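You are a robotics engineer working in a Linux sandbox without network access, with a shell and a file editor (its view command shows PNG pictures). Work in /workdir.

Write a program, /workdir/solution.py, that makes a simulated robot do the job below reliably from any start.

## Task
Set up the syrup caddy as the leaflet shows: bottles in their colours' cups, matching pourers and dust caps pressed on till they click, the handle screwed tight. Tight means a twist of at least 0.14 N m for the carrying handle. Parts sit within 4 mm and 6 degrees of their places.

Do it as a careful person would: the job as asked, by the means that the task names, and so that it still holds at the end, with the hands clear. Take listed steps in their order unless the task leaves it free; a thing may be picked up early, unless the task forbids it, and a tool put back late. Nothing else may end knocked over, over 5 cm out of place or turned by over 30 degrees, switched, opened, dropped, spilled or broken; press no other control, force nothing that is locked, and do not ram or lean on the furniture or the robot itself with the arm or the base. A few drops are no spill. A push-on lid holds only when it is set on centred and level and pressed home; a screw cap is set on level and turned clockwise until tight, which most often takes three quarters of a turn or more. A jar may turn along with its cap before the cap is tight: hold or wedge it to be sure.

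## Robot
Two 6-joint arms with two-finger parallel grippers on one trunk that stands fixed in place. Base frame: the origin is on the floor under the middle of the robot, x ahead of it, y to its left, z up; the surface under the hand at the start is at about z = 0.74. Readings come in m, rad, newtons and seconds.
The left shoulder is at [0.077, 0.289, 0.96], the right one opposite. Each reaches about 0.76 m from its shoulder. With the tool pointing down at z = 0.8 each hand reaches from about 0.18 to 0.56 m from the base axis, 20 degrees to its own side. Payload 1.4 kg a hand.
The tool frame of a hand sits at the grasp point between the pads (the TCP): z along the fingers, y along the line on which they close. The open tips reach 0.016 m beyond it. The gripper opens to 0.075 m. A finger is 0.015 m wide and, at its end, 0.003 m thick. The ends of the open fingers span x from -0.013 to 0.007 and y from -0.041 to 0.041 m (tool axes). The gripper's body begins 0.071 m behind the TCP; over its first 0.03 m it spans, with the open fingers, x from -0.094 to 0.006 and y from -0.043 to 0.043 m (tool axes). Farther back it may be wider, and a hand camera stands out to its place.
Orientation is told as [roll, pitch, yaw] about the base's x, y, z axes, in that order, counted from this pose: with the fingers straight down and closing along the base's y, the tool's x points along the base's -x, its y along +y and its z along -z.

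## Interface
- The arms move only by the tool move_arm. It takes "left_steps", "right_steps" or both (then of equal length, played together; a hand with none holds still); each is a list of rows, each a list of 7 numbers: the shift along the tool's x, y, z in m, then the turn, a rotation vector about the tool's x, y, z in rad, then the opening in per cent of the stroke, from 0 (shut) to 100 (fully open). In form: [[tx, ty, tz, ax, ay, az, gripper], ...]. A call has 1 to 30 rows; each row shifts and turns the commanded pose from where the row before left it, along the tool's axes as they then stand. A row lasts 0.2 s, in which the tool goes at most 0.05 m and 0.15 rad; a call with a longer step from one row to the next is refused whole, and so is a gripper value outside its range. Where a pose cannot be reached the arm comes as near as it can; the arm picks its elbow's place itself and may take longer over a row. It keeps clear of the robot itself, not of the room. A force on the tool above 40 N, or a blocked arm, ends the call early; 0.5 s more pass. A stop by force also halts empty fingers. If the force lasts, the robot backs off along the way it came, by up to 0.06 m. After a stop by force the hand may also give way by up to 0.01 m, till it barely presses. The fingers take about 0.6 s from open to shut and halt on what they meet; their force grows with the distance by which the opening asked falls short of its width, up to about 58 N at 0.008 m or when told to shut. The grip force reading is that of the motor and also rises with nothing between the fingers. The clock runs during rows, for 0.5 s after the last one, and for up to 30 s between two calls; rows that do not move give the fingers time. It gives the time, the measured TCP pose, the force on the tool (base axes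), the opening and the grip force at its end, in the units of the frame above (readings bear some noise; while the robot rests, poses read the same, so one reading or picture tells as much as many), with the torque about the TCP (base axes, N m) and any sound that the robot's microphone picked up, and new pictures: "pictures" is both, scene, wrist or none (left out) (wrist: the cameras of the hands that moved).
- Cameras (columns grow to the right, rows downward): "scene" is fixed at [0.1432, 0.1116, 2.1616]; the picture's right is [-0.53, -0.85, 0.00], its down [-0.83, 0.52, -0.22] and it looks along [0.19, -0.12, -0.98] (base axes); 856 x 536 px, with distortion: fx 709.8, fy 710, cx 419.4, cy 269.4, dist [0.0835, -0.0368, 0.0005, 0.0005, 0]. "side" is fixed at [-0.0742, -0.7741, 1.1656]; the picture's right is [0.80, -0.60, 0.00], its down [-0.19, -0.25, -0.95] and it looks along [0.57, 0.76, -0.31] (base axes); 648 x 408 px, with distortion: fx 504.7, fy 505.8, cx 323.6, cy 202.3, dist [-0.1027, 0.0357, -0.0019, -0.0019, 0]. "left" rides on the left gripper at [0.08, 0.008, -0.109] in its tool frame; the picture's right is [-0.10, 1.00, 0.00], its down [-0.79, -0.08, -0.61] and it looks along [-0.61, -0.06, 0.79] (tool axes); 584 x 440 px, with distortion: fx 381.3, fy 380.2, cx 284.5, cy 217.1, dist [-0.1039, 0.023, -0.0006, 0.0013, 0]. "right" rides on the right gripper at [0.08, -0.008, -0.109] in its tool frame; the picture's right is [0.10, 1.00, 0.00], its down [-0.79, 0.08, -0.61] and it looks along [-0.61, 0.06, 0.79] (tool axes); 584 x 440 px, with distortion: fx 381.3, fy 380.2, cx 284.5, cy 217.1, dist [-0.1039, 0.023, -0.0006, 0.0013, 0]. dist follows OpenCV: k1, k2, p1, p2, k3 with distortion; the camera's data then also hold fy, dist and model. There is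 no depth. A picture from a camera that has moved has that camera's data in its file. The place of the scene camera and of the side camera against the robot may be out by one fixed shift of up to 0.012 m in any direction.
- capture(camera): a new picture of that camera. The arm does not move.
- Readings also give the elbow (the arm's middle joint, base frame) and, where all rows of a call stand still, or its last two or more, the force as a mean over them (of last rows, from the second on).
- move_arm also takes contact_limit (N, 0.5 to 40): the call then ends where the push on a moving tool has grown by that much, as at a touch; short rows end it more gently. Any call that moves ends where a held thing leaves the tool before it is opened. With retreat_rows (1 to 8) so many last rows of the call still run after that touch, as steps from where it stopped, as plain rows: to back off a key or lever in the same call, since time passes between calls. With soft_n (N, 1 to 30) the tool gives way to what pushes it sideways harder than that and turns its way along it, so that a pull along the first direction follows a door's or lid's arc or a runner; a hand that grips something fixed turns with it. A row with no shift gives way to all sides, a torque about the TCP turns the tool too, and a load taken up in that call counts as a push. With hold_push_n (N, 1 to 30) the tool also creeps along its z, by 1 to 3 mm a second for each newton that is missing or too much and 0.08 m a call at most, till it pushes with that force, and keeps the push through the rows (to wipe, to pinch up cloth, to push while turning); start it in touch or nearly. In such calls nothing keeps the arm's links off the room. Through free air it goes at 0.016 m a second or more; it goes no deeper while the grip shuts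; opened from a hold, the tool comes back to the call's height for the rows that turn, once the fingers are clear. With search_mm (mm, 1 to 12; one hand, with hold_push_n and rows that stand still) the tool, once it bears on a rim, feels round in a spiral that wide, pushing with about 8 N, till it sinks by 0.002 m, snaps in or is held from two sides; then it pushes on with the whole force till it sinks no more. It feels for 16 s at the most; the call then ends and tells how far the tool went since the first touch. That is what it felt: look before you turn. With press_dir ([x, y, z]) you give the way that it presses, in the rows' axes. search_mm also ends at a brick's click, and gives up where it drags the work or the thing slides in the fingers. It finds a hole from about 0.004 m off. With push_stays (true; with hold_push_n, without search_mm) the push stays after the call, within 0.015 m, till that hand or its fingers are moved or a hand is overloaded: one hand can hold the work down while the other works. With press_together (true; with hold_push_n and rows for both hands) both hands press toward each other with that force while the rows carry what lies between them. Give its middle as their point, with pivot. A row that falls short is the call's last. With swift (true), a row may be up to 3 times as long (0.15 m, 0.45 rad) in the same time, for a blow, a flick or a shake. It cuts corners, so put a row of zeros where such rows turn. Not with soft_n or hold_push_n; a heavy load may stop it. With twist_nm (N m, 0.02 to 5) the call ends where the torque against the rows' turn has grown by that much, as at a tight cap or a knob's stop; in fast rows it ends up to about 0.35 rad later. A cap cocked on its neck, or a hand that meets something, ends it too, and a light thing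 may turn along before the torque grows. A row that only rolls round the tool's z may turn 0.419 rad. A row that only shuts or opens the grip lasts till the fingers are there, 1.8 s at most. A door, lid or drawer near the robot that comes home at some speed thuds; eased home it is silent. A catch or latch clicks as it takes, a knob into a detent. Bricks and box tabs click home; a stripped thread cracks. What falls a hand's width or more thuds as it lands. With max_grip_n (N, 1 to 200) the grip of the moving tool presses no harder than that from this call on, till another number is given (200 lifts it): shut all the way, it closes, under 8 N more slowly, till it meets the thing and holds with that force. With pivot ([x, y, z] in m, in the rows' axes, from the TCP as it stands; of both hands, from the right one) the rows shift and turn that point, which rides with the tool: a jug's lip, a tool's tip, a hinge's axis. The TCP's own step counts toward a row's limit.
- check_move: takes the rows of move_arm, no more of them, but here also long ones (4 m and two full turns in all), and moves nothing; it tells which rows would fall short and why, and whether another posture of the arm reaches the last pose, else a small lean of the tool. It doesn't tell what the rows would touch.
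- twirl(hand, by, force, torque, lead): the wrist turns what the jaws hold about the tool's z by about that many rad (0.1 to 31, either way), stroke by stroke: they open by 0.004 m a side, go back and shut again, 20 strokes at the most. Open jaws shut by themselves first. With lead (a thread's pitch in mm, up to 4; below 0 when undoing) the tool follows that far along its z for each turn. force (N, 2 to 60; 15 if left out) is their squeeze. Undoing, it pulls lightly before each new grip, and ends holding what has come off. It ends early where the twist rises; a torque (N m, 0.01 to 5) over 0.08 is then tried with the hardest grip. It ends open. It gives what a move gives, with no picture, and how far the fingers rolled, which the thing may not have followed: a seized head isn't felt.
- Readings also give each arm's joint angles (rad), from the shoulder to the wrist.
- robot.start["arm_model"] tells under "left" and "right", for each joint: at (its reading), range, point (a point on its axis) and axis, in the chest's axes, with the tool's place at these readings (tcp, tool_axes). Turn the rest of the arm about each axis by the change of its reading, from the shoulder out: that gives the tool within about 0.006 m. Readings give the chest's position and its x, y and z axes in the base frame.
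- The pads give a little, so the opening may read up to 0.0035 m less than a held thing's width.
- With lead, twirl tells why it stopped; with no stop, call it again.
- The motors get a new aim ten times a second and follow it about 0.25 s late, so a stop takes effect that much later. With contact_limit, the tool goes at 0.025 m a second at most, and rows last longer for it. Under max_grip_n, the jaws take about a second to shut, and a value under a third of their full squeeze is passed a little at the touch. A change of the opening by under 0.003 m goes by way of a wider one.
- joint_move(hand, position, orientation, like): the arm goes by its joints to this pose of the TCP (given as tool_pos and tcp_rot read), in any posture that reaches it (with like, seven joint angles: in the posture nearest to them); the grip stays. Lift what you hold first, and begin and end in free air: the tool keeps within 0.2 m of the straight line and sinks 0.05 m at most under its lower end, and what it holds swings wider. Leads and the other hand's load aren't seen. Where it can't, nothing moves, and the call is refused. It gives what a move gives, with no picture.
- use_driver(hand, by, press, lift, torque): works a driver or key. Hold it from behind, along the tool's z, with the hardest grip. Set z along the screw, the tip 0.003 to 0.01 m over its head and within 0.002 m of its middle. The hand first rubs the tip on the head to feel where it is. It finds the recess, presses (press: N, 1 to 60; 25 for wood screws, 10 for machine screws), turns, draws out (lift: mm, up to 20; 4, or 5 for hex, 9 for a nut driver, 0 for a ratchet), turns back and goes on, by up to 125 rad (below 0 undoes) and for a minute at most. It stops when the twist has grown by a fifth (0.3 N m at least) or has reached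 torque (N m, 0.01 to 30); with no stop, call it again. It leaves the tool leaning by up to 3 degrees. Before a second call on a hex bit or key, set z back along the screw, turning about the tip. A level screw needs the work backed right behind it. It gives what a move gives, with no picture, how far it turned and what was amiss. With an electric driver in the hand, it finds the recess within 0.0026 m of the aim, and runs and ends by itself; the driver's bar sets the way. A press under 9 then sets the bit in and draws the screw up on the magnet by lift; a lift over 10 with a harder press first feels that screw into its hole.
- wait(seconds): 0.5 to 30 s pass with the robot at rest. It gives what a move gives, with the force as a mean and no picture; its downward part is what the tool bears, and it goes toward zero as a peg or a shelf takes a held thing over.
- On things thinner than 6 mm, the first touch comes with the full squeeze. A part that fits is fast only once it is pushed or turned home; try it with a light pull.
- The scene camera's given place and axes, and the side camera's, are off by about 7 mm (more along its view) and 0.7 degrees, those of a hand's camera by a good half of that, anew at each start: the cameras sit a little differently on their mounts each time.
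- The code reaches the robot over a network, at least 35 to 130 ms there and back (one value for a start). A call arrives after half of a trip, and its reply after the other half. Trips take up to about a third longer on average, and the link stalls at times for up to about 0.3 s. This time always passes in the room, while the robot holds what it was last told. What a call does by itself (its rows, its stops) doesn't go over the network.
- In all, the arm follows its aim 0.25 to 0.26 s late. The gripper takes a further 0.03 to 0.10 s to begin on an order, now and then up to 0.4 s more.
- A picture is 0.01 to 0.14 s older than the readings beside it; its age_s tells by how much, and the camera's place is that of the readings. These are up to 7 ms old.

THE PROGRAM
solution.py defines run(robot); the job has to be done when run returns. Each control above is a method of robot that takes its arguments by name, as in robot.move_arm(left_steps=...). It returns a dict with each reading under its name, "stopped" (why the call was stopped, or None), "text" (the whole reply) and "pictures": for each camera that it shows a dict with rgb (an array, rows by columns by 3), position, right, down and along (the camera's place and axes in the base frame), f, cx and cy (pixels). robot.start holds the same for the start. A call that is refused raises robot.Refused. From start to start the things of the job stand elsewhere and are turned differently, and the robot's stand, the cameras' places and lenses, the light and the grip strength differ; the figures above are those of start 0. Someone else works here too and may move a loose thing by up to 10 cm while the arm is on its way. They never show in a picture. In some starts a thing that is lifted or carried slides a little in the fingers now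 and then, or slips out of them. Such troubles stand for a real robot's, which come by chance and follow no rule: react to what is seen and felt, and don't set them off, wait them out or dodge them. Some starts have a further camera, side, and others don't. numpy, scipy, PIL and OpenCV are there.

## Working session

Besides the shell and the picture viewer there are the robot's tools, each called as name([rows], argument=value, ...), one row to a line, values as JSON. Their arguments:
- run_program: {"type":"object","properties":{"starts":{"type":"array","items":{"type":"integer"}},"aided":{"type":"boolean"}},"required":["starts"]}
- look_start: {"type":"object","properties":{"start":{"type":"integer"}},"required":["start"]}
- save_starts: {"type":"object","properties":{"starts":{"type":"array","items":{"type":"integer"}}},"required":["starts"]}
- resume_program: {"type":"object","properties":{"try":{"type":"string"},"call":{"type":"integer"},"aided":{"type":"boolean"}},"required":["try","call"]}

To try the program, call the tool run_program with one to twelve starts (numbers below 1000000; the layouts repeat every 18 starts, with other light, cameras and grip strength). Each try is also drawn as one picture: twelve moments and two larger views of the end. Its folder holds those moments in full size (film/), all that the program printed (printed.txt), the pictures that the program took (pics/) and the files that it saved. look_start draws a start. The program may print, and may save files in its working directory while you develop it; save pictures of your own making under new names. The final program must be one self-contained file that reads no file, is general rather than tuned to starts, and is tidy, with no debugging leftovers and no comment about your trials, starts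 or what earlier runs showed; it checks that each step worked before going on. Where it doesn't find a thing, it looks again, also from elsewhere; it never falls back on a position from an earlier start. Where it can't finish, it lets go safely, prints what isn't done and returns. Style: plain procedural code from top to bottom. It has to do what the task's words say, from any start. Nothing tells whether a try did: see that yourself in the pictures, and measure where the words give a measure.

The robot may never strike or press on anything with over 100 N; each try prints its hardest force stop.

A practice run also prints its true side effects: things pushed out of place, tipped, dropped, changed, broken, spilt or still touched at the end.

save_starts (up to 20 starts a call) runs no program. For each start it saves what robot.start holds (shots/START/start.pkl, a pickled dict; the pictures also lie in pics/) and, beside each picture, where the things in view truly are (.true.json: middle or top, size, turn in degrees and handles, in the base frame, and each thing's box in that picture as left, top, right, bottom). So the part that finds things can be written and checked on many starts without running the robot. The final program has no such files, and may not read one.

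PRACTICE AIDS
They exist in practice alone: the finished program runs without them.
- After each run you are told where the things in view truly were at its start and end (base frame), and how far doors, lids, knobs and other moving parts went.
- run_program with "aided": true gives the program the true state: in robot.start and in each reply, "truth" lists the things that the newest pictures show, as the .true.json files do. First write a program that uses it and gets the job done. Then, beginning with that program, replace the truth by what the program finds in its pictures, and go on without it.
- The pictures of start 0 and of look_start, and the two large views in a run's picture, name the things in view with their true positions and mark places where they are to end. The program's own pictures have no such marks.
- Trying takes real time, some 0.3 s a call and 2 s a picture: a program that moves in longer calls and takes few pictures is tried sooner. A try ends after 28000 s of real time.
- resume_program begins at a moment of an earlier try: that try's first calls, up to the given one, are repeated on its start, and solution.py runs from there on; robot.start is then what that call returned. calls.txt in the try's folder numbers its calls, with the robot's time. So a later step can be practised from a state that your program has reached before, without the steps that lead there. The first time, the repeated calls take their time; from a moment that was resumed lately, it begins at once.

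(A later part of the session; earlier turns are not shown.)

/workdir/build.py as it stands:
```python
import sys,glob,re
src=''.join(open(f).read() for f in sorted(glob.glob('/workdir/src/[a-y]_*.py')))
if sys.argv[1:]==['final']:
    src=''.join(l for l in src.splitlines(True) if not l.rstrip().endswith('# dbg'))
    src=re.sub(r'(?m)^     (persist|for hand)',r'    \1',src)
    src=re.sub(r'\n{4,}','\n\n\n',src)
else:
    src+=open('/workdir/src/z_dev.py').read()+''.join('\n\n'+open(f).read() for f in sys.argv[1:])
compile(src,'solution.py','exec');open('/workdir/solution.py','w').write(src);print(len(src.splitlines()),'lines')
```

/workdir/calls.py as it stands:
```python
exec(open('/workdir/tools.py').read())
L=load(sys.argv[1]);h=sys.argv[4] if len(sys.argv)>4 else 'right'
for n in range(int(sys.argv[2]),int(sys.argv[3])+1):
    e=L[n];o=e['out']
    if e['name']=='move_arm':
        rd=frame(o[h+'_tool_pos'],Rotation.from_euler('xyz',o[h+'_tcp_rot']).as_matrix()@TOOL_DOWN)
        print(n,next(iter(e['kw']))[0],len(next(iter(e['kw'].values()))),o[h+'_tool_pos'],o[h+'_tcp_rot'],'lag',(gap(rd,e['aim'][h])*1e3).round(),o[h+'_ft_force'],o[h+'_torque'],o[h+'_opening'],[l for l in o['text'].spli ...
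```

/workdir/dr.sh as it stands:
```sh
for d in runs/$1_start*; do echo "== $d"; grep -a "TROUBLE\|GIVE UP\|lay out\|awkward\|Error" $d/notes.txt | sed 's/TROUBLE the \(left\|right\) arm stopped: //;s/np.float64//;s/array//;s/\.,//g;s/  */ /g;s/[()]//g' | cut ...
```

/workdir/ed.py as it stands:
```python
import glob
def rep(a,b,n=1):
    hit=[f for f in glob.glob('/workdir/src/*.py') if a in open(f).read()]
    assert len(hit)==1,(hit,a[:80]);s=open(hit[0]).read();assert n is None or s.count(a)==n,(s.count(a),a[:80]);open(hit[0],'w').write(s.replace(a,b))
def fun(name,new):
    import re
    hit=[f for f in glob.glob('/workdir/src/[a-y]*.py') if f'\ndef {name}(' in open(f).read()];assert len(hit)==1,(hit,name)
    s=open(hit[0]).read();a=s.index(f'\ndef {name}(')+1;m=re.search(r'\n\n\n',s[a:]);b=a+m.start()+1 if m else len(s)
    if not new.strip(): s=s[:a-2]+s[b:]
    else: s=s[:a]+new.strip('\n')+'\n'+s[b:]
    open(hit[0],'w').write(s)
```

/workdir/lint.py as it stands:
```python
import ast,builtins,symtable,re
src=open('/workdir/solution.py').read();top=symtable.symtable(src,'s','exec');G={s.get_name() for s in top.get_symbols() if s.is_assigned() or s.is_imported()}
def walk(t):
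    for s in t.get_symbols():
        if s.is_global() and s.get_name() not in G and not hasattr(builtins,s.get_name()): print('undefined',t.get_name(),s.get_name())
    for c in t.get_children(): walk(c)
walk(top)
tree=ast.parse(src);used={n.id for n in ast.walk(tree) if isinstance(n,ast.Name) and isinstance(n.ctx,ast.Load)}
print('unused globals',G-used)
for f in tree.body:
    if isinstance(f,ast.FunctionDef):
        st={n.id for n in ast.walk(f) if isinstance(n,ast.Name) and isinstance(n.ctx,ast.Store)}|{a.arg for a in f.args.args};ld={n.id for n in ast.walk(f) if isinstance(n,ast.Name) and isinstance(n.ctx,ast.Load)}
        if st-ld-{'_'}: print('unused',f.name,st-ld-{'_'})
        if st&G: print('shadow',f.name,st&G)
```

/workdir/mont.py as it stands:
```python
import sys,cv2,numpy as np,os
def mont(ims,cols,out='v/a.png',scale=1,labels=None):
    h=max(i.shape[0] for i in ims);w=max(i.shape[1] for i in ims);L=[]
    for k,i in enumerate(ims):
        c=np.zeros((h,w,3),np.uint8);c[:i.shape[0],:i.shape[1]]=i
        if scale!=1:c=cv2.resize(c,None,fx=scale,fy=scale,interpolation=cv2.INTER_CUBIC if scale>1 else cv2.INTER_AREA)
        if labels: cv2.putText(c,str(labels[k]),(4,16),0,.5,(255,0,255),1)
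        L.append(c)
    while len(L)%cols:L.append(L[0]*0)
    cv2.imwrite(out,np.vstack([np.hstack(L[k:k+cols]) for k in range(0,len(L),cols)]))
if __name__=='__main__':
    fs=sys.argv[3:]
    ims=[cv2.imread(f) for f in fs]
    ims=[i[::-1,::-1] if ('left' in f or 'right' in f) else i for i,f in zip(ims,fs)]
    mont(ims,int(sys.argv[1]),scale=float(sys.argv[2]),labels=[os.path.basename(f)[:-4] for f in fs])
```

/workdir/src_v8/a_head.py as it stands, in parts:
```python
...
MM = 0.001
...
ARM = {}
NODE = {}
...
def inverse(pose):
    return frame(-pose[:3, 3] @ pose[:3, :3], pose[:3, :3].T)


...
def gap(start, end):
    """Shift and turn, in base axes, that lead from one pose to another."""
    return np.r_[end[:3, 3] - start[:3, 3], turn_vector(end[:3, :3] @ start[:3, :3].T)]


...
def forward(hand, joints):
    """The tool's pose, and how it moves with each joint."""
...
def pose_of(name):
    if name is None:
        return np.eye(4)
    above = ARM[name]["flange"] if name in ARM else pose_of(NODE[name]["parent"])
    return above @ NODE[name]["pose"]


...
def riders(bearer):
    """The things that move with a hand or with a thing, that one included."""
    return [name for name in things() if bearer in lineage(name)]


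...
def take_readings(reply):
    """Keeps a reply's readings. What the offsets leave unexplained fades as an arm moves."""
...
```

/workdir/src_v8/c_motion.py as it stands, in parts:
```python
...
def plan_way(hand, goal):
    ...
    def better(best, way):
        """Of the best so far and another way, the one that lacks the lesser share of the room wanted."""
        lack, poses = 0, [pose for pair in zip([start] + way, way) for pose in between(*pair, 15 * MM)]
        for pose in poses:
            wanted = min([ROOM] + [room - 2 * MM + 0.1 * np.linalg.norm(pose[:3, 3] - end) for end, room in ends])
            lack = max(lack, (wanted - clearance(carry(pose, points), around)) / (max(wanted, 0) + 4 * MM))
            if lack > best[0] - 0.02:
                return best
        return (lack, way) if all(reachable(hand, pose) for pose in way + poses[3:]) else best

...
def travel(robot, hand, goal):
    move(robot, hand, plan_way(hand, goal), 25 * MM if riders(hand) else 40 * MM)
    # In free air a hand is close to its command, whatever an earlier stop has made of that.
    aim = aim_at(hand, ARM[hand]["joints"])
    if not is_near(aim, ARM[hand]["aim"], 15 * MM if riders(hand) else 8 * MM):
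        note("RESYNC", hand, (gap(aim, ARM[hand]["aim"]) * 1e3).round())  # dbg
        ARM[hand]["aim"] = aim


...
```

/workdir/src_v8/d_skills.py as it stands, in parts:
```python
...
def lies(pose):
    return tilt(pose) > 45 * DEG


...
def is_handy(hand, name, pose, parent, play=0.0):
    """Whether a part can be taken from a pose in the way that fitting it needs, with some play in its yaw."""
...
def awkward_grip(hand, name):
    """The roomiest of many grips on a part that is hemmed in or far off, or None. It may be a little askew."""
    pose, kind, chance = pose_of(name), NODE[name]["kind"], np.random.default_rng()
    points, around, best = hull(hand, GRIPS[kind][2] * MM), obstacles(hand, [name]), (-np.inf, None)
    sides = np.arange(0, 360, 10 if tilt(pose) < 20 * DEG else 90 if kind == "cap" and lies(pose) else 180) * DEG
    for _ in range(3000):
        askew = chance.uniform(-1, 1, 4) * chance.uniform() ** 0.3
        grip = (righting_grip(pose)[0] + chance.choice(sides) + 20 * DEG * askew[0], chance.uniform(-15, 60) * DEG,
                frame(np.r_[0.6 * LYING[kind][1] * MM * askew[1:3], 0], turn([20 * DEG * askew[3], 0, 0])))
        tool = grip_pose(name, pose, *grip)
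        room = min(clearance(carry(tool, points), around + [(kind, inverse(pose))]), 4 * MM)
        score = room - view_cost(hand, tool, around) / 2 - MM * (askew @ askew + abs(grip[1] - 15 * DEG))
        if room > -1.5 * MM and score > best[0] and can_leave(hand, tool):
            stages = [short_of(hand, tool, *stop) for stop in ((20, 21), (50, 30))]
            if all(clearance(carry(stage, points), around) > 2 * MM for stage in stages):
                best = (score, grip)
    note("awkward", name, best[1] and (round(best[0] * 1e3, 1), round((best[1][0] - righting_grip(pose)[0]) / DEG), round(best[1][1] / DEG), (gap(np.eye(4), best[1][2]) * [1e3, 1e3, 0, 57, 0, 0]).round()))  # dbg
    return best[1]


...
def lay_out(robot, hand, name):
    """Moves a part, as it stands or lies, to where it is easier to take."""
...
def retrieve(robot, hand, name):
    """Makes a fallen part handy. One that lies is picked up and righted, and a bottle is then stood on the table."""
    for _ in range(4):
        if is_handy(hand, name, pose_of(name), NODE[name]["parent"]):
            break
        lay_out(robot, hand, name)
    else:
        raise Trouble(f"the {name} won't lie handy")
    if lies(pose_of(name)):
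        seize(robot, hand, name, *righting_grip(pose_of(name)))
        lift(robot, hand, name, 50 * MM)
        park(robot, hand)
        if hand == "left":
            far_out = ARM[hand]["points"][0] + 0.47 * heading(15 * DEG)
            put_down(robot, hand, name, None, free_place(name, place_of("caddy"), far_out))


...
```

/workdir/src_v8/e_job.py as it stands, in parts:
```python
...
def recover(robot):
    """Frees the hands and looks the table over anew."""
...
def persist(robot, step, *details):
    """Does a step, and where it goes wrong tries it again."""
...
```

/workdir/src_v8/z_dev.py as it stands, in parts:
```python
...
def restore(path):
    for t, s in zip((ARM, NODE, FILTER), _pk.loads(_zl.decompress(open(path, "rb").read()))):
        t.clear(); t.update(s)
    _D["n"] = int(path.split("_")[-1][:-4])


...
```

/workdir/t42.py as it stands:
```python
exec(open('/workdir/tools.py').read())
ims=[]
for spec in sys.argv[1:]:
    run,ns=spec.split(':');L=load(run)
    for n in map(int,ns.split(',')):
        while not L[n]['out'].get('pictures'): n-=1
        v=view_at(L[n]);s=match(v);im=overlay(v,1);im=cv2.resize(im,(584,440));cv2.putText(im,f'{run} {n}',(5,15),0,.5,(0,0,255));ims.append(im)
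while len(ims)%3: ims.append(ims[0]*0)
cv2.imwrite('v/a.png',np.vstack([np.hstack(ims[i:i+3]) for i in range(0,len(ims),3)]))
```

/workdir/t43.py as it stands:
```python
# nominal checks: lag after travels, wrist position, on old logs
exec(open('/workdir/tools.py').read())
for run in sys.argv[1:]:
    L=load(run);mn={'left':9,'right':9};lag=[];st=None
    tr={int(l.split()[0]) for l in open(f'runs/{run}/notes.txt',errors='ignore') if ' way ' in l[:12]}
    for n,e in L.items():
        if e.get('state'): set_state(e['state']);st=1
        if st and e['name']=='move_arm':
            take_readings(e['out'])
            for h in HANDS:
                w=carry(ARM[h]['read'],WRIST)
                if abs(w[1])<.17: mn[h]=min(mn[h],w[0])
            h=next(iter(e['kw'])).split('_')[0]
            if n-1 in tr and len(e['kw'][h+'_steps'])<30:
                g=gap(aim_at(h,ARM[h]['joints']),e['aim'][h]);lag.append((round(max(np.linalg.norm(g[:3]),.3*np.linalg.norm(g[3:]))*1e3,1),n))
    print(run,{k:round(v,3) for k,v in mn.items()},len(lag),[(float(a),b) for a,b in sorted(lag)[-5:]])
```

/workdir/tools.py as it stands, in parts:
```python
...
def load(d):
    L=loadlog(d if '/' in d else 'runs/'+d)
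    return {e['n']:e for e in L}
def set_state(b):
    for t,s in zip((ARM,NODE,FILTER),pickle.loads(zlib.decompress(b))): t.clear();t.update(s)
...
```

run_program(starts=[16,3,9,12], aided=true)

```text
start 16: the program ran to its end; ended at 1427 s after 1040 calls; force stops 0; side effects: none; picture: runs/031_start16/film.png
truly, at the start (base frame, m): syrup caddy base middle [0.532, -0.041, 0.762], turned -73.0 degrees; red syrup bottle middle [0.393, 0.152, 0.801], turned -103.0 degrees; green syrup bottle middle [0.601, 0.187, 0.801], turned -76.0 degrees; yellow syrup bottle middle [0.467, 0.353, 0.801], turned -68.0 degrees; blue syrup bottle middle [0.528, 0.136, 0.801], turned -71.0 degrees; purple syrup bottle middle [0.582, 0.302, 0.801], turned -53.0 degrees; red pourer middle [0.492, -0.34, 0.785], turned -84.0 degrees; red dust cap middle [0.453, -0.449, 0.782], turned -84.0 degrees; green pourer middle [0.503, -0.443, 0.785], turned -84.0 degrees; green dust cap middle [0.437, -0.293, 0.782], turned -84.0 degrees; yellow pourer middle [0.481, -0.236, 0.785], turned -84.0 degrees; yellow dust cap middle [0.447, -0.397, 0.782], turned -84.0 degrees; blue pourer middle [0.486, -0.288, 0.785], turned -84.0 degrees; blue dust cap middle [0.431, -0.242, 0.782], turned -84.0 degrees; purple pourer middle [0.497, -0.392, 0.785], turned -84.0 degrees; purple dust cap middle [0.442, -0.345, 0.782], turned -84.0 degrees
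truly, at the end (base frame, m): syrup caddy base middle [0.417, 0.004, 0.762], turned -74.0 degrees; red syrup bottle middle [0.354, -0.015, 0.823], turned -127.0 degrees; green syrup bottle middle [0.416, -0.065, 0.823], turned -109.0 degrees; yellow syrup bottle middle [0.482, -0.018, 0.823], turned -111.0 degrees; blue syrup bottle middle [0.46, 0.057, 0.823], turned -89.0 degrees; purple syrup bottle middle [0.381, 0.06, 0.823], turned -98.0 degrees; red pourer middle [0.354, -0.015, 0.899], turned 177.0 degrees; red dust cap middle [0.411, -0.399, 0.752], turned -77.0 degrees; green pourer middle [0.416, -0.065, 0.899], turned -15.0 degrees; green dust cap middle [0.437, -0.293, 0.782], turned -84.0 degrees; yellow pourer middle [0.482, -0.018, 0.899], turned -11.0 degrees; yellow dust cap middle [0.482, -0.018, 0.928], turned -47.0 degrees; blue pourer middle [0.46, 0.057, 0.899], turned -42.0 degrees; blue dust cap middle [0.431, -0.242, 0.782], turned -84.0 degrees; purple pourer middle [0.381, 0.06, 0.899], turned 32.0 degrees; purple dust cap middle [0.381, 0.06, 0.928], turned 40.0 degrees

start 3: the program ran to its end; ended at 1597 s after 1159 calls; force stops 0; side effects: none; picture: runs/031_start3/film.png
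truly, at the start (base frame, m): syrup caddy base middle [0.616, 0.039, 0.762], turned -93.0 degrees; red syrup bottle middle [0.42, 0.274, 0.801], turned -78.0 degrees; green syrup bottle middle [0.618, 0.258, 0.801], turned -109.0 degrees; yellow syrup bottle middle [0.483, 0.435, 0.801], turned -101.0 degrees; blue syrup bottle middle [0.549, 0.249, 0.801], turned -100.0 degrees; purple syrup bottle middle [0.545, 0.351, 0.801], turned -82.0 degrees; red pourer middle [0.508, -0.258, 0.785], turned -95.0 degrees; red dust cap middle [0.45, -0.358, 0.782], turned -95.0 degrees; green pourer middle [0.5, -0.362, 0.785], turned -95.0 degrees; green dust cap middle [0.463, -0.202, 0.782], turned -95.0 degrees; yellow pourer middle [0.517, -0.155, 0.785], turned -95.0 degrees; yellow dust cap middle [0.454, -0.306, 0.782], turned -95.0 degrees; blue pourer middle [0.513, -0.206, 0.785], turned -95.0 degrees; blue dust cap middle [0.468, -0.15, 0.782], turned -95.0 degrees; purple pourer middle [0.504, -0.31, 0.785], turned -95.0 degrees; purple dust cap middle [0.459, -0.254, 0.782], turned -95.0 degrees
truly, at the end (base frame, m): syrup caddy base middle [0.423, 0.004, 0.762], turned -90.0 degrees; red syrup bottle middle [0.357, 0.004, 0.823], turned -119.0 degrees; green syrup bottle middle [0.403, -0.06, 0.823], turned -144.0 degrees; yellow syrup bottle middle [0.479, -0.035, 0.823], turned -157.0 degrees; blue syrup bottle middle [0.479, 0.044, 0.823], turned -126.0 degrees; purple syrup bottle middle [0.402, 0.068, 0.823], turned -67.0 degrees; red pourer middle [0.357, 0.004, 0.899], turned 118.0 degrees; red dust cap middle [0.45, -0.358, 0.782], turned -95.0 degrees; green pourer middle [0.403, -0.06, 0.899], turned -50.0 degrees; green dust cap middle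 [0.464, -0.203, 0.782], turned -95.0 degrees; yellow pourer middle [0.479, -0.035, 0.899], turned -42.0 degrees; yellow dust cap middle [0.479, -0.035, 0.928], turned -61.0 degrees; blue pourer middle [0.479, 0.044, 0.899], turned -57.0 degrees; blue dust cap middle [0.479, 0.044, 0.928], turned -17.0 degrees; purple pourer middle [0.402, 0.068, 0.899], turned -89.0 degrees; purple dust cap middle [0.402, 0.068, 0.928], turned -122.0 degrees

start 9: the program ran to its end; ended at 1640 s after 1206 calls; force stops 0; side effects: none; picture: runs/031_start9/film.png
truly, at the start (base frame, m): syrup caddy base middle [0.585, 0.061, 0.762], turned -87.0 degrees; red syrup bottle middle [0.368, 0.307, 0.801], turned -106.0 degrees; green syrup bottle middle [0.623, 0.252, 0.801], turned -103.0 degrees; yellow syrup bottle middle [0.446, 0.462, 0.801], turned -73.0 degrees; blue syrup bottle middle [0.392, 0.146, 0.801], turned -113.0 degrees; purple syrup bottle middle [0.488, 0.295, 0.801], turned -68.0 degrees; red pourer middle [0.537, -0.27, 0.785], turned -66.0 degrees; red dust cap middle [0.532, -0.385, 0.782], turned -66.0 degrees; green pourer middle [0.578, -0.365, 0.785], turned -66.0 degrees; green dust cap middle [0.47, -0.242, 0.782], turned -66.0 degrees; yellow pourer middle [0.495, -0.175, 0.785], turned -66.0 degrees; yellow dust cap middle [0.512, -0.338, 0.782], turned -66.0 degrees; blue pourer middle [0.516, -0.222, 0.785], turned -66.0 degrees; blue dust cap middle [0.449, -0.195, 0.782], turned -66.0 degrees; purple pourer middle [0.557, -0.318, 0.785], turned -66.0 degrees; purple dust cap middle [0.491, -0.29, 0.782], turned -66.0 degrees
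truly, at the end (base frame, m): syrup caddy base middle [0.414, 0.003, 0.762], turned -87.0 degrees; red syrup bottle middle [0.348, 0.0, 0.823], turned -152.0 degrees; green syrup bottle middle [0.398, -0.064, 0.823], turned -100.0 degrees; yellow syrup bottle middle [0.473, -0.035, 0.823], turned -135.0 degrees; blue syrup bottle middle [0.468, 0.044, 0.823], turned 41.0 degrees; purple syrup bottle middle [0.392, 0.066, 0.823], turned -82.0 degrees; red pourer middle [0.348, 0.0, 0.899], turned -24.0 degrees; red dust cap middle [0.348, 0.0, 0.928], turned 54.0 degrees; green pourer middle [0.398, -0.064, 0.899], turned 17.0 degrees; green dust cap middle [0.47, -0.242, 0.782], turned -66.0 degrees; yellow pourer middle [0.473, -0.035, 0.899], turned -45.0 degrees; yellow dust cap middle [0.473, -0.035, 0.928], turned -39.0 degrees; blue pourer middle [0.468, 0.044, 0.899], turned -40.0 degrees; blue dust cap middle [0.468, 0.044, 0.928], turned -41.0 degrees; purple pourer middle [0.392, 0.066, 0.899], turned 32.0 degrees; purple dust cap middle [0.491, -0.29, 0.782], turned -66.0 degrees

start 12: the program ran to its end; ended at 1374 s after 1044 calls; force stops 0; side effects: none; picture: runs/031_start12/film.png
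truly, at the start (base frame, m): syrup caddy base middle [0.544, -0.024, 0.762], turned -84.0 degrees; red syrup bottle middle [0.386, 0.162, 0.801], turned -123.0 degrees; green syrup bottle middle [0.65, 0.227, 0.801], turned -99.0 degrees; yellow syrup bottle middle [0.527, 0.359, 0.801], turned -85.0 degrees; blue syrup bottle middle [0.471, 0.144, 0.801], turned -103.0 degrees; purple syrup bottle middle [0.577, 0.263, 0.801], turned -98.0 degrees; red pourer middle [0.439, -0.318, 0.785], turned -85.0 degrees; red dust cap middle [0.399, -0.426, 0.782], turned -85.0 degrees; green pourer middle [0.449, -0.421, 0.785], turned -85.0 degrees; green dust cap middle [0.385, -0.271, 0.782], turned -85.0 degrees; yellow pourer middle [0.43, -0.214, 0.785], turned -85.0 degrees; yellow dust cap middle [0.394, -0.374, 0.782], turned -85.0 degrees; blue pourer middle [0.434, -0.266, 0.785], turned -85.0 degrees; blue dust cap middle [0.38, -0.219, 0.782], turned -85.0 degrees; purple pourer middle [0.444, -0.37, 0.785], turned -85.0 degrees; purple dust cap middle [0.39, -0.322, 0.782], turned -85.0 degrees
truly, at the end (base frame, m): syrup caddy base middle [0.411, -0.002, 0.762], turned -86.0 degrees; red syrup bottle middle [0.344, -0.006, 0.823], turned -148.0 degrees; green syrup bottle middle [0.395, -0.067, 0.823], turned -166.0 degrees; yellow syrup bottle middle [0.469, -0.037, 0.823], turned -133.0 degrees; blue syrup bottle middle [0.463, 0.042, 0.823], turned -133.0 degrees; purple syrup bottle middle [0.386, 0.062, 0.823], turned 38.0 degrees; red pourer middle [0.344, -0.006, 0.899], turned -33.0 degrees; red dust cap middle [0.398, -0.426, 0.782], turned -84.0 degrees; green pourer middle [0.395, -0.067, 0.899], turned 21.0 degrees; green dust cap middle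 [0.395, -0.067, 0.928], turned -55.0 degrees; yellow pourer middle [0.469, -0.037, 0.899], turned 19.0 degrees; yellow dust cap middle [0.469, -0.037, 0.928], turned -101.0 degrees; blue pourer middle [0.463, 0.042, 0.899], turned -50.0 degrees; blue dust cap middle [0.463, 0.042, 0.928], turned -57.0 degrees; purple pourer middle [0.386, 0.062, 0.899], turned -15.0 degrees; purple dust cap middle [0.388, -0.323, 0.782], turned -84.0 degrees
```

```bash
cd /workdir; bash dr.sh 031 | sed 's/[0-9]* awkward [a-z]* [a-z]* [-0-9][^|]*|//g'
```

```text
== runs/031_start12
27 TROUBLE the red cup is not where it was|120 DROPPED green bottle|276 DROPPED purple bottle|301 lay out [0.33 0.26 0.774] 45|468 DROPPED yellow pourer|497 TROUBLE there is no free place for the yellow pourer|522 lay out [ 0.33 -0.4 0.763] -60|608 DROPPED purple pourer|736 DROPPED red pourer|813 DROPPED blue cap|898 DROPPED yellow cap|980 DROPPED green cap|
== runs/031_start16
107 DROPPED green bottle|144 TROUBLE the left hand has no free way|285 DROPPED purple bottle|409 DROPPED yellow pourer|435 lay out [ 0.36 -0.18 0.762] 0|459 lay out [ 0.33 -0.4 0.764] -30|600 DROPPED green pourer|683 DROPPED red pourer|709 lay out [ 0.33 -0.34 0.764] 90|789 DROPPED yellow cap|874 DROPPED purple cap|960 DROPPED red cap|982 stopped in row 9 right hand: the force on the tool changed by as much as was asked; th|996 stopped in row 10 right hand: the force on the tool changed by as much as was asked; t|1018 stopped in row 10 right hand: the force on the tool changed by as much as was asked; |1040 stopped in row 10 right hand: the force on the tool changed by as much as was asked; |1040 GIVE UP ['red cap']|
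== runs/031_start3
104 DROPPED green bottle|267 DROPPED purple bottle|413 DROPPED purple pourer|441 lay out [ 0.33 -0.26 0.766] -15|465 lay out [ 0.33 -0.34 0.763] 15|549 DROPPED yellow pourer|582 TROUBLE the fingers missed the yellow pourer|611 lay out [ 0.33 -0.4 0.764] -60|697 DROPPED red pourer|725 lay out [ 0.33 -0.4 0.763] 45|855 DROPPED blue cap|888 lay out [ 0.33 -0.4 0.761] 0|973 DROPPED purple cap|1000 lay out [ 0.36 -0.18 0.76] 30|1094 DROPPED yellow cap|
== runs/031_start9
144 DROPPED green bottle|169 lay out [0.33 0.4 0.774] 120|193 lay out [0.36 0.4 0.774] 75|216 lay out [0.33 0.4 0.773] 60|324 TROUBLE the blue bottle is not where it was|331 TROUBLE the blue bottle is not where it was|356 lay out [0.36 0.18 0.772] -75|380 lay out [0.33 0.4 0.773] 15|546 DROPPED purple bottle|617 DROPPED blue pourer|753 DROPPED yellow pourer|888 DROPPED green pourer|970 DROPPED blue cap|1051 DROPPED yellow cap|1137 DROPPED red cap|
```

```bash
cd /workdir && awk '$1>=968 && $1<=996' runs/031_start16/notes.txt | grep -av "CHECK\|lower\|again\|look\|resting" | cut -c1-150; python3 calls.py 031_start16 975 982; python3 t42.py 031_start16:981,995,1017; awk '$1>=135 && $1<=150' runs/031_start16/notes.txt | grep -av "CHECK\|lower\|again\|look\|resting" | cut -c1-190
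```

```text
968 patches [[0.395, -0.404, 0.76]] fell [ 0.371 -0.302  0.74 ]
968 way right 0 [[0.381, -0.399, 0.82]]
971    TRUTH red cap true [ 411 -399  752] tilt 0 est-true [-13.3  -5.5   0.4] est tilt 0.5
971 way right 0 [[0.385, -0.393, 0.82]]
974    TRUTH red cap true [ 411 -399  752] tilt 0 est-true [-13.2  -5.4   0.3] est tilt 0.3
974 lean red cap (20, 7, 2)
974 way left 0 [[0.298, 0.154, 0.89]]
975 lean red cap (20, 7, 2)
975 way right 0 [[0.38, -0.407, 0.839]]
978    TRUTH red cap true [ 411 -399  752] tilt 0 est-true [-13.3  -5.4   0.3] est tilt 0.2
978 jump red cap 25 1.7
981    TRUTH red cap true [ 411 -399  752] tilt 0 est-true [-13.3  -5.4   0.4] est tilt 0.1
981 jump red cap 10 1.4
982    !! stopped in row 9 (right hand): the force on the tool changed by as much as was asked; the commanded pose now lies on the row's line, as far 
982 TROUBLE the right arm stopped: stopped in row 9 (right hand): the force on the tool changed by as much as was asked; the commanded pose now lies o
983 way right 0 [[0.4, -0.405, 0.9]]
984 way left 0 [[0.25, 0.42, 1.03]]
985 RESYNC left [ 2. -0. -9. -9.  1. -1.]
985 way right 0 [[0.25, -0.42, 1.03]]
988 way left 0 [[0.298, 0.154, 0.89]]
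989 lean red cap (20, 1, 4)
989 way right 0 [[0.379, -0.405, 0.84]]
992    TRUTH red cap true [ 411 -399  752] tilt 0 est-true [-13.4  -5.4   1.1] est tilt 0.2
992 jump red cap 25 1.1
995    TRUTH red cap true [ 411 -399  752] tilt 0 est-true [-13.3  -5.4   1.2] est tilt 0.2
995 jump red cap 10 0.2
996    !! stopped in row 10 (right hand): the force on the tool changed by as much as was asked; the commanded pose now lies on the row's line, as far
996 TROUBLE the right arm stopped: stopped in row 10 (right hand): the force on the tool changed by as much as was asked; the commanded pose now lies 
975 l 9 [0.4059, -0.3908, 0.8244] [0.103, -0.284, -0.879] lag [ -3.   1.  -0.  -1.  12. -16.] [0.0, 0.0, 0.3] [0.01, 0.03, -0.01] 0.035 []
976 r 9 [0.398, -0.4056, 0.8446] [0.04, -0.426, 0.068] lag [-3.  1.  0.  5.  5. -2.] [1.1, 0.1, -0.2] [-0.01, -0.02, -0.01] 0.0337 []
979 r 10 [0.4074, -0.405, 0.8082] [0.04, -0.426, 0.077] lag [ -2.   2.  -1.   6.   5. -11.] [-1.1, -1.8, 1.3] [-0.03, 0.0, 0.0] 0.0337 []
982 r 11 [0.4144, -0.403, 0.7874] [0.037, -0.421, 0.071] lag [ -2.   1. -18.  10.   1.  -4.] [-1.0, -0.5, 4.6] [-0.08, -0.03, -0.04] 0.0337 []
136    TRUTH green bottle true [407 -18 799] tilt 87 est-true [-8.5 -4.2 -0.2] est tilt 87.0
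136 jump green bottle 10 0.5
138 settled 2 [-0.6 -0.5  0.2  0.7  3.7  2.4] [ 0.6 -0.4 -0.8]
139 gripped green bottle 0.0431 [ 1.1  0.8 -0.1  4.8 -4.5 -0.7]
144    slide 0.0 0052000000000000000000103000
144    TRUTH green bottle true [407 -18 846] tilt 87 est-true [-8.8 -4.  -0.2] est tilt 86.7
144    in hand [ 2.1 -0.1 10.5] -59.9
144 way left 0.97 [[0.25, 0.42, 1.03]]
144 TROUBLE the left hand has no free way
148    slide 0.0 0181000000000000000000101000
148    TRUTH green bottle true [407 -19 872] tilt 87 est-true [-8.6 -3.8 -0.5] est tilt 86.8
148    in hand [ 2.2 -0.1 10.6] -60.0
148 way left 0 [[0.395, -0.025, 0.9]]
149 way left 0 [[0.25, 0.42, 1.03]]
```

View /workdir/v/a.png

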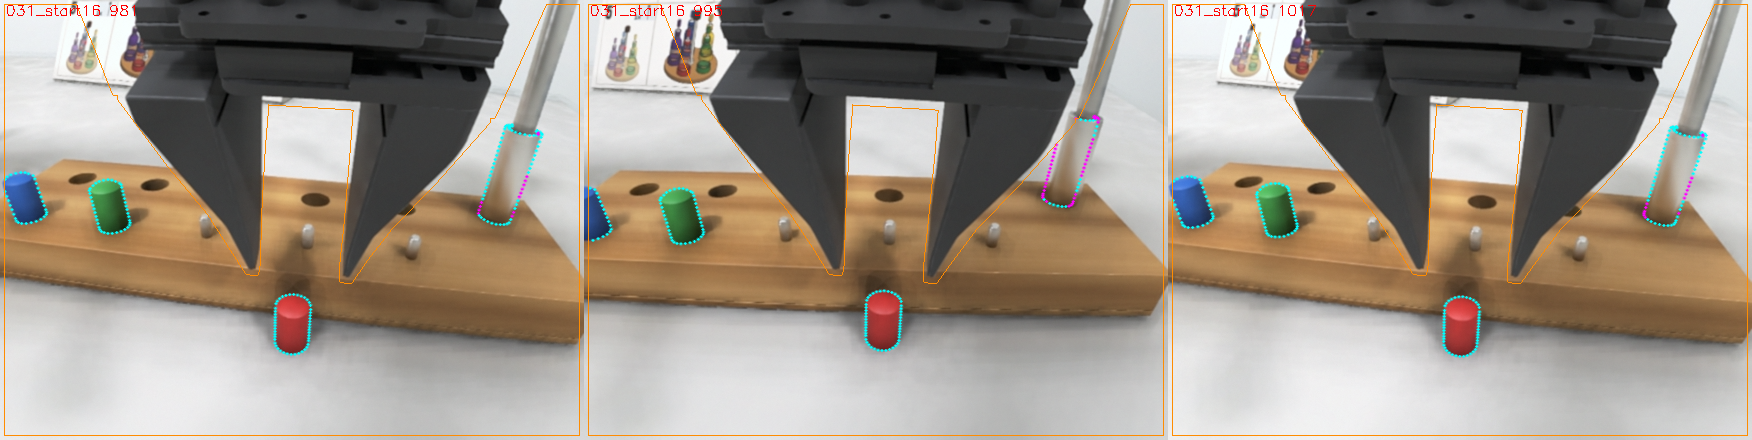

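```bash
cd /workdir && cat > t44.py <<'EOF'
exec(open('/workdir/tools.py').read())
run,h=sys.argv[1],sys.argv[2];L=load(run);st=None
for n,e in L.items():
    if e.get('state'): set_state(e['state']);st=1
    if st and int(sys.argv[3])<=n<=int(sys.argv[4]) and 'left_tool_pos' in e['out']:
        take_readings(e['out'])
        print(n,e['name'],len(e['kw'].get(h+'_steps',[])),ARM[h]['read'][:3,3],'aim-read',(gap(ARM[h]['read'],e['aim'][h])*1e3).round(),'model-read',(gap(ARM[h]['read'],forward(h,ARM[h]['joints'])[0])*1e3).round())
EOF
python3 t44.py 031_start16 left 984 990; python3 t44.py 030_start60 right 1158 1162;  python3 t44.py 030_start62 right 1150 1162; grep -a RESYNC runs/031*/notes.txt | cut -c6-90; sed -i 's/if n-1 in tr and len(e\[.kw.\]\[h+._steps.\])<30:/if (n-1 in tr or n-2 in tr and len(L[n-1].get("kw",{}).get(h+"_steps",[]))==30) and len(e["kw"][h+"_steps"])<30 and e["kw"][h+"_steps"][0][6]>0:/' t43.py; python3 t43.py 030_start5{7,8,9} 030_start6{0,1,2,3,4}
```

```text
984 move_arm 0 [0.2986 0.1557 0.8988] aim-read [ 4. -4. -5. -8. -5. -3.] model-read [ 0. -1.  0. -1. -1. -2.]
985 move_arm 9 [0.2518 0.423  1.0409] aim-read [ 3. -1. -9. -7.  0. -3.] model-read [ 0. -0.  0.  1. -1. -2.]
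986 move_arm 0 [0.2518 0.4231 1.041 ] aim-read [ 0. -0.  0. -0. -1. -3.] model-read [-0. -0.  0. -0. -1. -1.]
987 wait 0 [0.2519 0.4231 1.041 ] aim-read [ 0. -0.  0. -0. -1. -3.] model-read [-0. -0.  0. -0. -1. -1.]
989 move_arm 9 [0.3003 0.1532 0.8924] aim-read [ 3. -1.  2.  2. -5. -7.] model-read [ 0. -0.  0.  0. -1.  0.]
990 move_arm 0 [0.3002 0.1533 0.8922] aim-read [ 3. -1.  2.  2. -5. -7.] model-read [ 0. -0.  0.  0. -1.  0.]
1158 move_arm 2 [ 0.4135 -0.0115  0.9601] aim-read [ -2.  -5.  -2.   7.  -5. -14.] model-read [ 0.  0.  0.  1.  0. -1.]
1159 move_arm 9 [ 0.4148 -0.0263  1.028 ] aim-read [-4. -5. -3. 10.  2. -6.] model-read [ 1. -0. -0. -1. -1. -2.]
1160 wait 0 [ 0.4149 -0.0263  1.028 ] aim-read [-4. -5. -3. 10.  2. -6.] model-read [ 1. -0. -0. -1. -1. -2.]
1161 move_arm 13 [ 0.2477 -0.4145  1.0353] aim-read [-9. -4. -6. 10. -1. -7.] model-read [ 0.  0.  0. -0.  0. -1.]
1150 move_arm 9 [ 0.408  -0.0239  1.0282] aim-read [ -6.  -2.   3.   6.   5. -10.] model-read [ 0. -0.  0.  0. -1. -1.]
1151 wait 0 [ 0.4081 -0.0239  1.0283] aim-read [ -6.  -2.   3.   6.   5. -10.] model-read [ 0. -0.  0.  0. -1. -1.]
1152 move_arm 12 [ 0.2593 -0.4142  1.0304] aim-read [ -9.   0.   1.   2.   4. -13.] model-read [-0.  0. -0.  0.  2. -2.]
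031_start16/notes.txt:985 RESYNC left [ 2. -0. -9. -9.  1. -1.]
030_start57 {'left': np.float64(0.276), 'right': np.float64(0.293)} 28 [(4.6, 654), (4.8, 548), (5.8, 704), (5.9, 763), (7.7, 1147)]
030_start58 {'left': np.float64(0.251), 'right': np.float64(0.315)} 28 [(4.7, 604), (5.6, 16), (5.8, 651), (5.9, 753), (6.1, 1131)]
030_start59 {'left': np.float64(0.246), 'right': np.float64(0.329)} 28 [(4.4, 264), (4.7, 515), (4.7, 819), (4.8, 136), (7.7, 1131)]
030_start60 {'left': np.float64(0.229), 'right': np.float64(0.315)} 28 [(5.6, 688), (5.6, 737), (5.7, 531), (5.9, 789), (11.8, 1161)]
030_start61 {'left': np.float64(0.238), 'right': np.float64(0.301)} 28 [(4.3, 656), (4.9, 126), (4.9, 505), (5.0, 705), (5.2, 759)]
030_start62 {'left': np.float64(0.291), 'right': np.float64(0.3)} 31 [(4.7, 779), (4.9, 240), (5.0, 281), (5.3, 776), (8.9, 1152)]
030_start63 {'left': np.float64(0.25), 'right': np.float64(0.3)} 28 [(5.5, 214), (6.2, 608), (7.3, 661), (7.5, 1138), (7.9, 764)]
030_start64 {'left': np.float64(0.233), 'right': np.float64(0.328)} 28 [(4.1, 10), (4.2, 668), (4.9, 469), (5.1, 620), (5.3, 1132)]
```

```bash
cd /workdir && python3 - <<'EOF'
from ed import *
rep('''15 * MM if riders(hand) else 8 * MM)''','''15 * MM)''')
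rep('''    for _ in range(4):
        if is_handy(hand, name, pose_of(name), NODE[name]["parent"]):
            break
        lay_out(robot, hand, name)
''','''    if NODE[name].pop("missed", False) and NODE[name]["parent"] is None:
        lay_out(robot, hand, name)
    for _ in range(4):
        if is_handy(hand, name, pose_of(name), NODE[name]["parent"]):
            break
        lay_out(robot, hand, name)
''')
rep('''around + [(kind, inverse(pose))]), 4 * MM)''','''around + [(kind, inverse(pose))]), (4 if lies(pose) else 7) * MM)''')
EOF
cat exp10.py | head -20; cat > exp11.py <<'EOF'
def experiment(robot):
    restore("/workdir/runs/031_start16/cp_960.bin"); take_readings(robot.start)
    recover(robot)
    persist(robot, fit, "red cap")
EOF
python3 build.py exp11.py; sed -n '959,962p' runs/031_start16/calls.txt | cut -c1-100
```

```text
def experiment(robot):
    global WATCH_YAW
    restore("/workdir/runs/018_start28/cp_752.bin"); take_readings(robot.start)
    for wy in (-55, -55, -35, -35):
        WATCH_YAW = wy * DEG
        note("WATCH", wy)
        insert_handle(robot)
        checkpoint("in nut")
        move(robot, "right", [raised(pose_of("right"), 30 * MM)], 5 * MM)
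        park(robot, "right")
2067 lines
959 1297.5 s capture
960 1303.5 s move_arm
961 1305.0 s wait
962 1306.4 s move_arm
```

resume_program(try="031_start16", call=960)

```text
start 16: the program ran to its end; ended at 1411 s after 85 calls; force stops 0; side effects: none; picture: runs/032_start16/film.png
truly, at the start (base frame, m): syrup caddy base middle [0.532, -0.041, 0.762], turned -73.0 degrees; red syrup bottle middle [0.393, 0.152, 0.801], turned -103.0 degrees; green syrup bottle middle [0.601, 0.187, 0.801], turned -76.0 degrees; yellow syrup bottle middle [0.467, 0.353, 0.801], turned -68.0 degrees; blue syrup bottle middle [0.528, 0.136, 0.801], turned -71.0 degrees; purple syrup bottle middle [0.582, 0.302, 0.801], turned -53.0 degrees; red pourer middle [0.492, -0.34, 0.785], turned -84.0 degrees; red dust cap middle [0.453, -0.449, 0.782], turned -84.0 degrees; green pourer middle [0.503, -0.443, 0.785], turned -84.0 degrees; green dust cap middle [0.437, -0.293, 0.782], turned -84.0 degrees; yellow pourer middle [0.481, -0.236, 0.785], turned -84.0 degrees; yellow dust cap middle [0.447, -0.397, 0.782], turned -84.0 degrees; blue pourer middle [0.486, -0.288, 0.785], turned -84.0 degrees; blue dust cap middle [0.431, -0.242, 0.782], turned -84.0 degrees; purple pourer middle [0.497, -0.392, 0.785], turned -84.0 degrees; purple dust cap middle [0.442, -0.345, 0.782], turned -84.0 degrees
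truly, at the end (base frame, m): syrup caddy base middle [0.417, 0.004, 0.762], turned -74.0 degrees; red syrup bottle middle [0.353, -0.015, 0.823], turned -127.0 degrees; green syrup bottle middle [0.416, -0.065, 0.823], turned -109.0 degrees; yellow syrup bottle middle [0.482, -0.018, 0.823], turned -111.0 degrees; blue syrup bottle middle [0.46, 0.057, 0.823], turned -89.0 degrees; purple syrup bottle middle [0.381, 0.06, 0.823], turned -98.0 degrees; red pourer middle [0.353, -0.015, 0.899], turned 177.0 degrees; red dust cap middle [0.353, -0.015, 0.928], turned -35.0 degrees; green pourer middle [0.416, -0.065, 0.899], turned -15.0 degrees; green dust cap middle [0.437, -0.293, 0.782], turned -84.0 degrees; yellow pourer middle [0.482, -0.018, 0.899], turned -11.0 degrees; yellow dust cap middle [0.482, -0.018, 0.928], turned -47.0 degrees; blue pourer middle [0.46, 0.057, 0.899], turned -42.0 degrees; blue dust cap middle [0.431, -0.242, 0.782], turned -84.0 degrees; purple pourer middle [0.381, 0.06, 0.899], turned 32.0 degrees; purple dust cap middle [0.381, 0.06, 0.928], turned 40.0 degrees
Setback: the right arm stopped: stopped in row 10 (right hand): the force on the tool changed by as much as was asked; the commanded pose now lies on the row's line, as far along as the tool got
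```

```bash
cd /workdir; d=$(ls -d runs/032*); grep -a "TROUBLE\|lay out\|awkward\|RESULT\|RESYNC\|Error" $d/notes.txt | cut -c1-140
```

```text
982 TROUBLE the right arm stopped: stopped in row 10 (right hand): the force on the tool changed by as much as was asked; the commanded pose
1045 RESULT red cap [np.True_, np.True_] [-0.2 -0.  -0.2] 0.4
```

```bash
cd /workdir && python3 build.py final && python3 lint.py | grep -v shadow; awk 'length>120{print FILENAME": "FNR": "length}' solution.py; grep -n "dbg\|note(\|vs_truth\|checkpoint\|truth\|open(\|/workdir" solution.py; python3 -m pyflakes solution.py 2>/dev/null; python3 -m pycodestyle --max-line-length=120 solution.py 2>/dev/null | head; sed -n '/^def persist/,$p' solution.py; sed -n '/^def settle/,/^def set_grip/p;/^def retrieve/,/^# ---/p' solution.py
```

```text
1934 lines
unused globals {'run'}
def persist(robot, step, *details):
    """Does a step, and where it goes wrong tries it again."""
    for attempt in range(7):
        try:
            if attempt:
                recover(robot)
            return step(robot, *details)
        except (Trouble, robot.Refused) as trouble:
            print("Setback:", trouble)
    raise Trouble("too many setbacks")


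def set_up_caddy(robot):
    persist(robot, survey)
    for hand in HANDS:
        persist(robot, calibrate, hand)
    persist(robot, survey)
    persist(robot, bring_caddy)
    while not all(is_done(colour + " bottle") for colour in COLOURS):
        persist(robot, fit_next_bottle)
    shoulder = ARM["right"]["points"][0]
    farthest_first = sorted(COLOURS, key=lambda colour: -np.linalg.norm(place_of(colour + " cup") - shoulder))
    for kind in ("pourer", "cap"):
        for colour in farthest_first:
            persist(robot, fit, f"{colour} {kind}")
    persist(robot, screw_handle)


def clear_away(robot):
    """Puts back what the hands still hold, and draws them clear."""
    free_hands(robot)
    for hand in HANDS:
        for name in riders(hand):
            put_down(robot, hand, name, *NODE[name]["home"])
        park(robot, hand)


def run(robot):
    begin(robot.start)
    try:
        set_up_caddy(robot)
    except Trouble as trouble:
        print("Giving up:", trouble)
    try:
        persist(robot, clear_away)
    except Trouble:
        print("The hands are not drawn clear.")
    parts = [f"{colour} {kind}" for kind in ("bottle", "pourer", "cap") for colour in COLOURS] + ["handle"]
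    undone = [name for name in parts if not is_done(name)]
    print("Not fitted: " + ", ".join(undone) if undone else "The caddy is set up.")
def settle(robot, hand, goal, point, tolerance):
    """Corrects what friction leaves over, till a point of the tool is where the goal has it.

    Where the tool comes to rest on something, it stays just above that.
    """
    goal = goal @ frame(point)
    for _ in range(7):
        now = pose_of(hand) @ frame(point)
        if ARM[hand]["force"][2] > 6:
            goal[2, 3] = max(goal[2, 3], now[2, 3] + MM)
            shift(robot, hand, give(hand, now[:3, 3], ARM[hand]["force"]))
        miss = gap(now, goal)
        if np.linalg.norm(miss * [1, 1, 0.5, 0.03, 0.03, 0.01]) < tolerance:
            break
        if np.linalg.norm(miss[:3]) > 15 * MM or np.linalg.norm(ARM[hand]["force"]) > 18:
            raise Trouble(f"something holds the {hand} hand off")
        shift(robot, hand, 0.8 * miss, now[:3, 3])


def ease_up(robot, hand):
    """Raises a hand a little, unless the arm can go no higher."""
    goal = short_of(hand, pose_of(hand), 0, 30)
    if reachable(hand, goal):
        move(robot, hand, [goal], 5 * MM)


def set_grip(robot, hand, opening, force=200):
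def retrieve(robot, hand, name):
    """Makes a fallen part handy. One that lies is picked up and righted, and a bottle is then stood on the table."""
    if NODE[name].pop("missed", False) and NODE[name]["parent"] is None:
        lay_out(robot, hand, name)
    for _ in range(4):
        if is_handy(hand, name, pose_of(name), NODE[name]["parent"]):
            break
        lay_out(robot, hand, name)
    else:
        raise Trouble(f"the {name} won't lie handy")
    if lies(pose_of(name)):
        seize(robot, hand, name, *righting_grip(pose_of(name)))
        lift(robot, hand, name, 50 * MM)
        park(robot, hand)
        if hand == "left":
            far_out = ARM[hand]["points"][0] + 0.47 * heading(15 * DEG)
            put_down(robot, hand, name, None, free_place(name, place_of("caddy"), far_out))


# ---------------------------------------------------------------- bringing the caddy within both arms' reach
```

```bash
cd /workdir && python3 - <<'EOF'
from ed import *
rep('''    """Makes a fallen part handy. One that lies is picked up and righted, and a bottle is then stood on the table."""
''','''    """Moves a fallen part till it is handy, and at least once if the fingers have missed it on the table.

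    One that lies is then picked up and righted, and a bottle is stood on the table.
    """
''')
EOF
python3 build.py final && python3 lint.py | grep -v shadow; cp solution.py final_v2.py; cp -r src src_v9; md5sum solution.py
```

```text
1937 lines
unused globals {'run'}
f1d760a74a49ff9f00057568b845637f  solution.py
```

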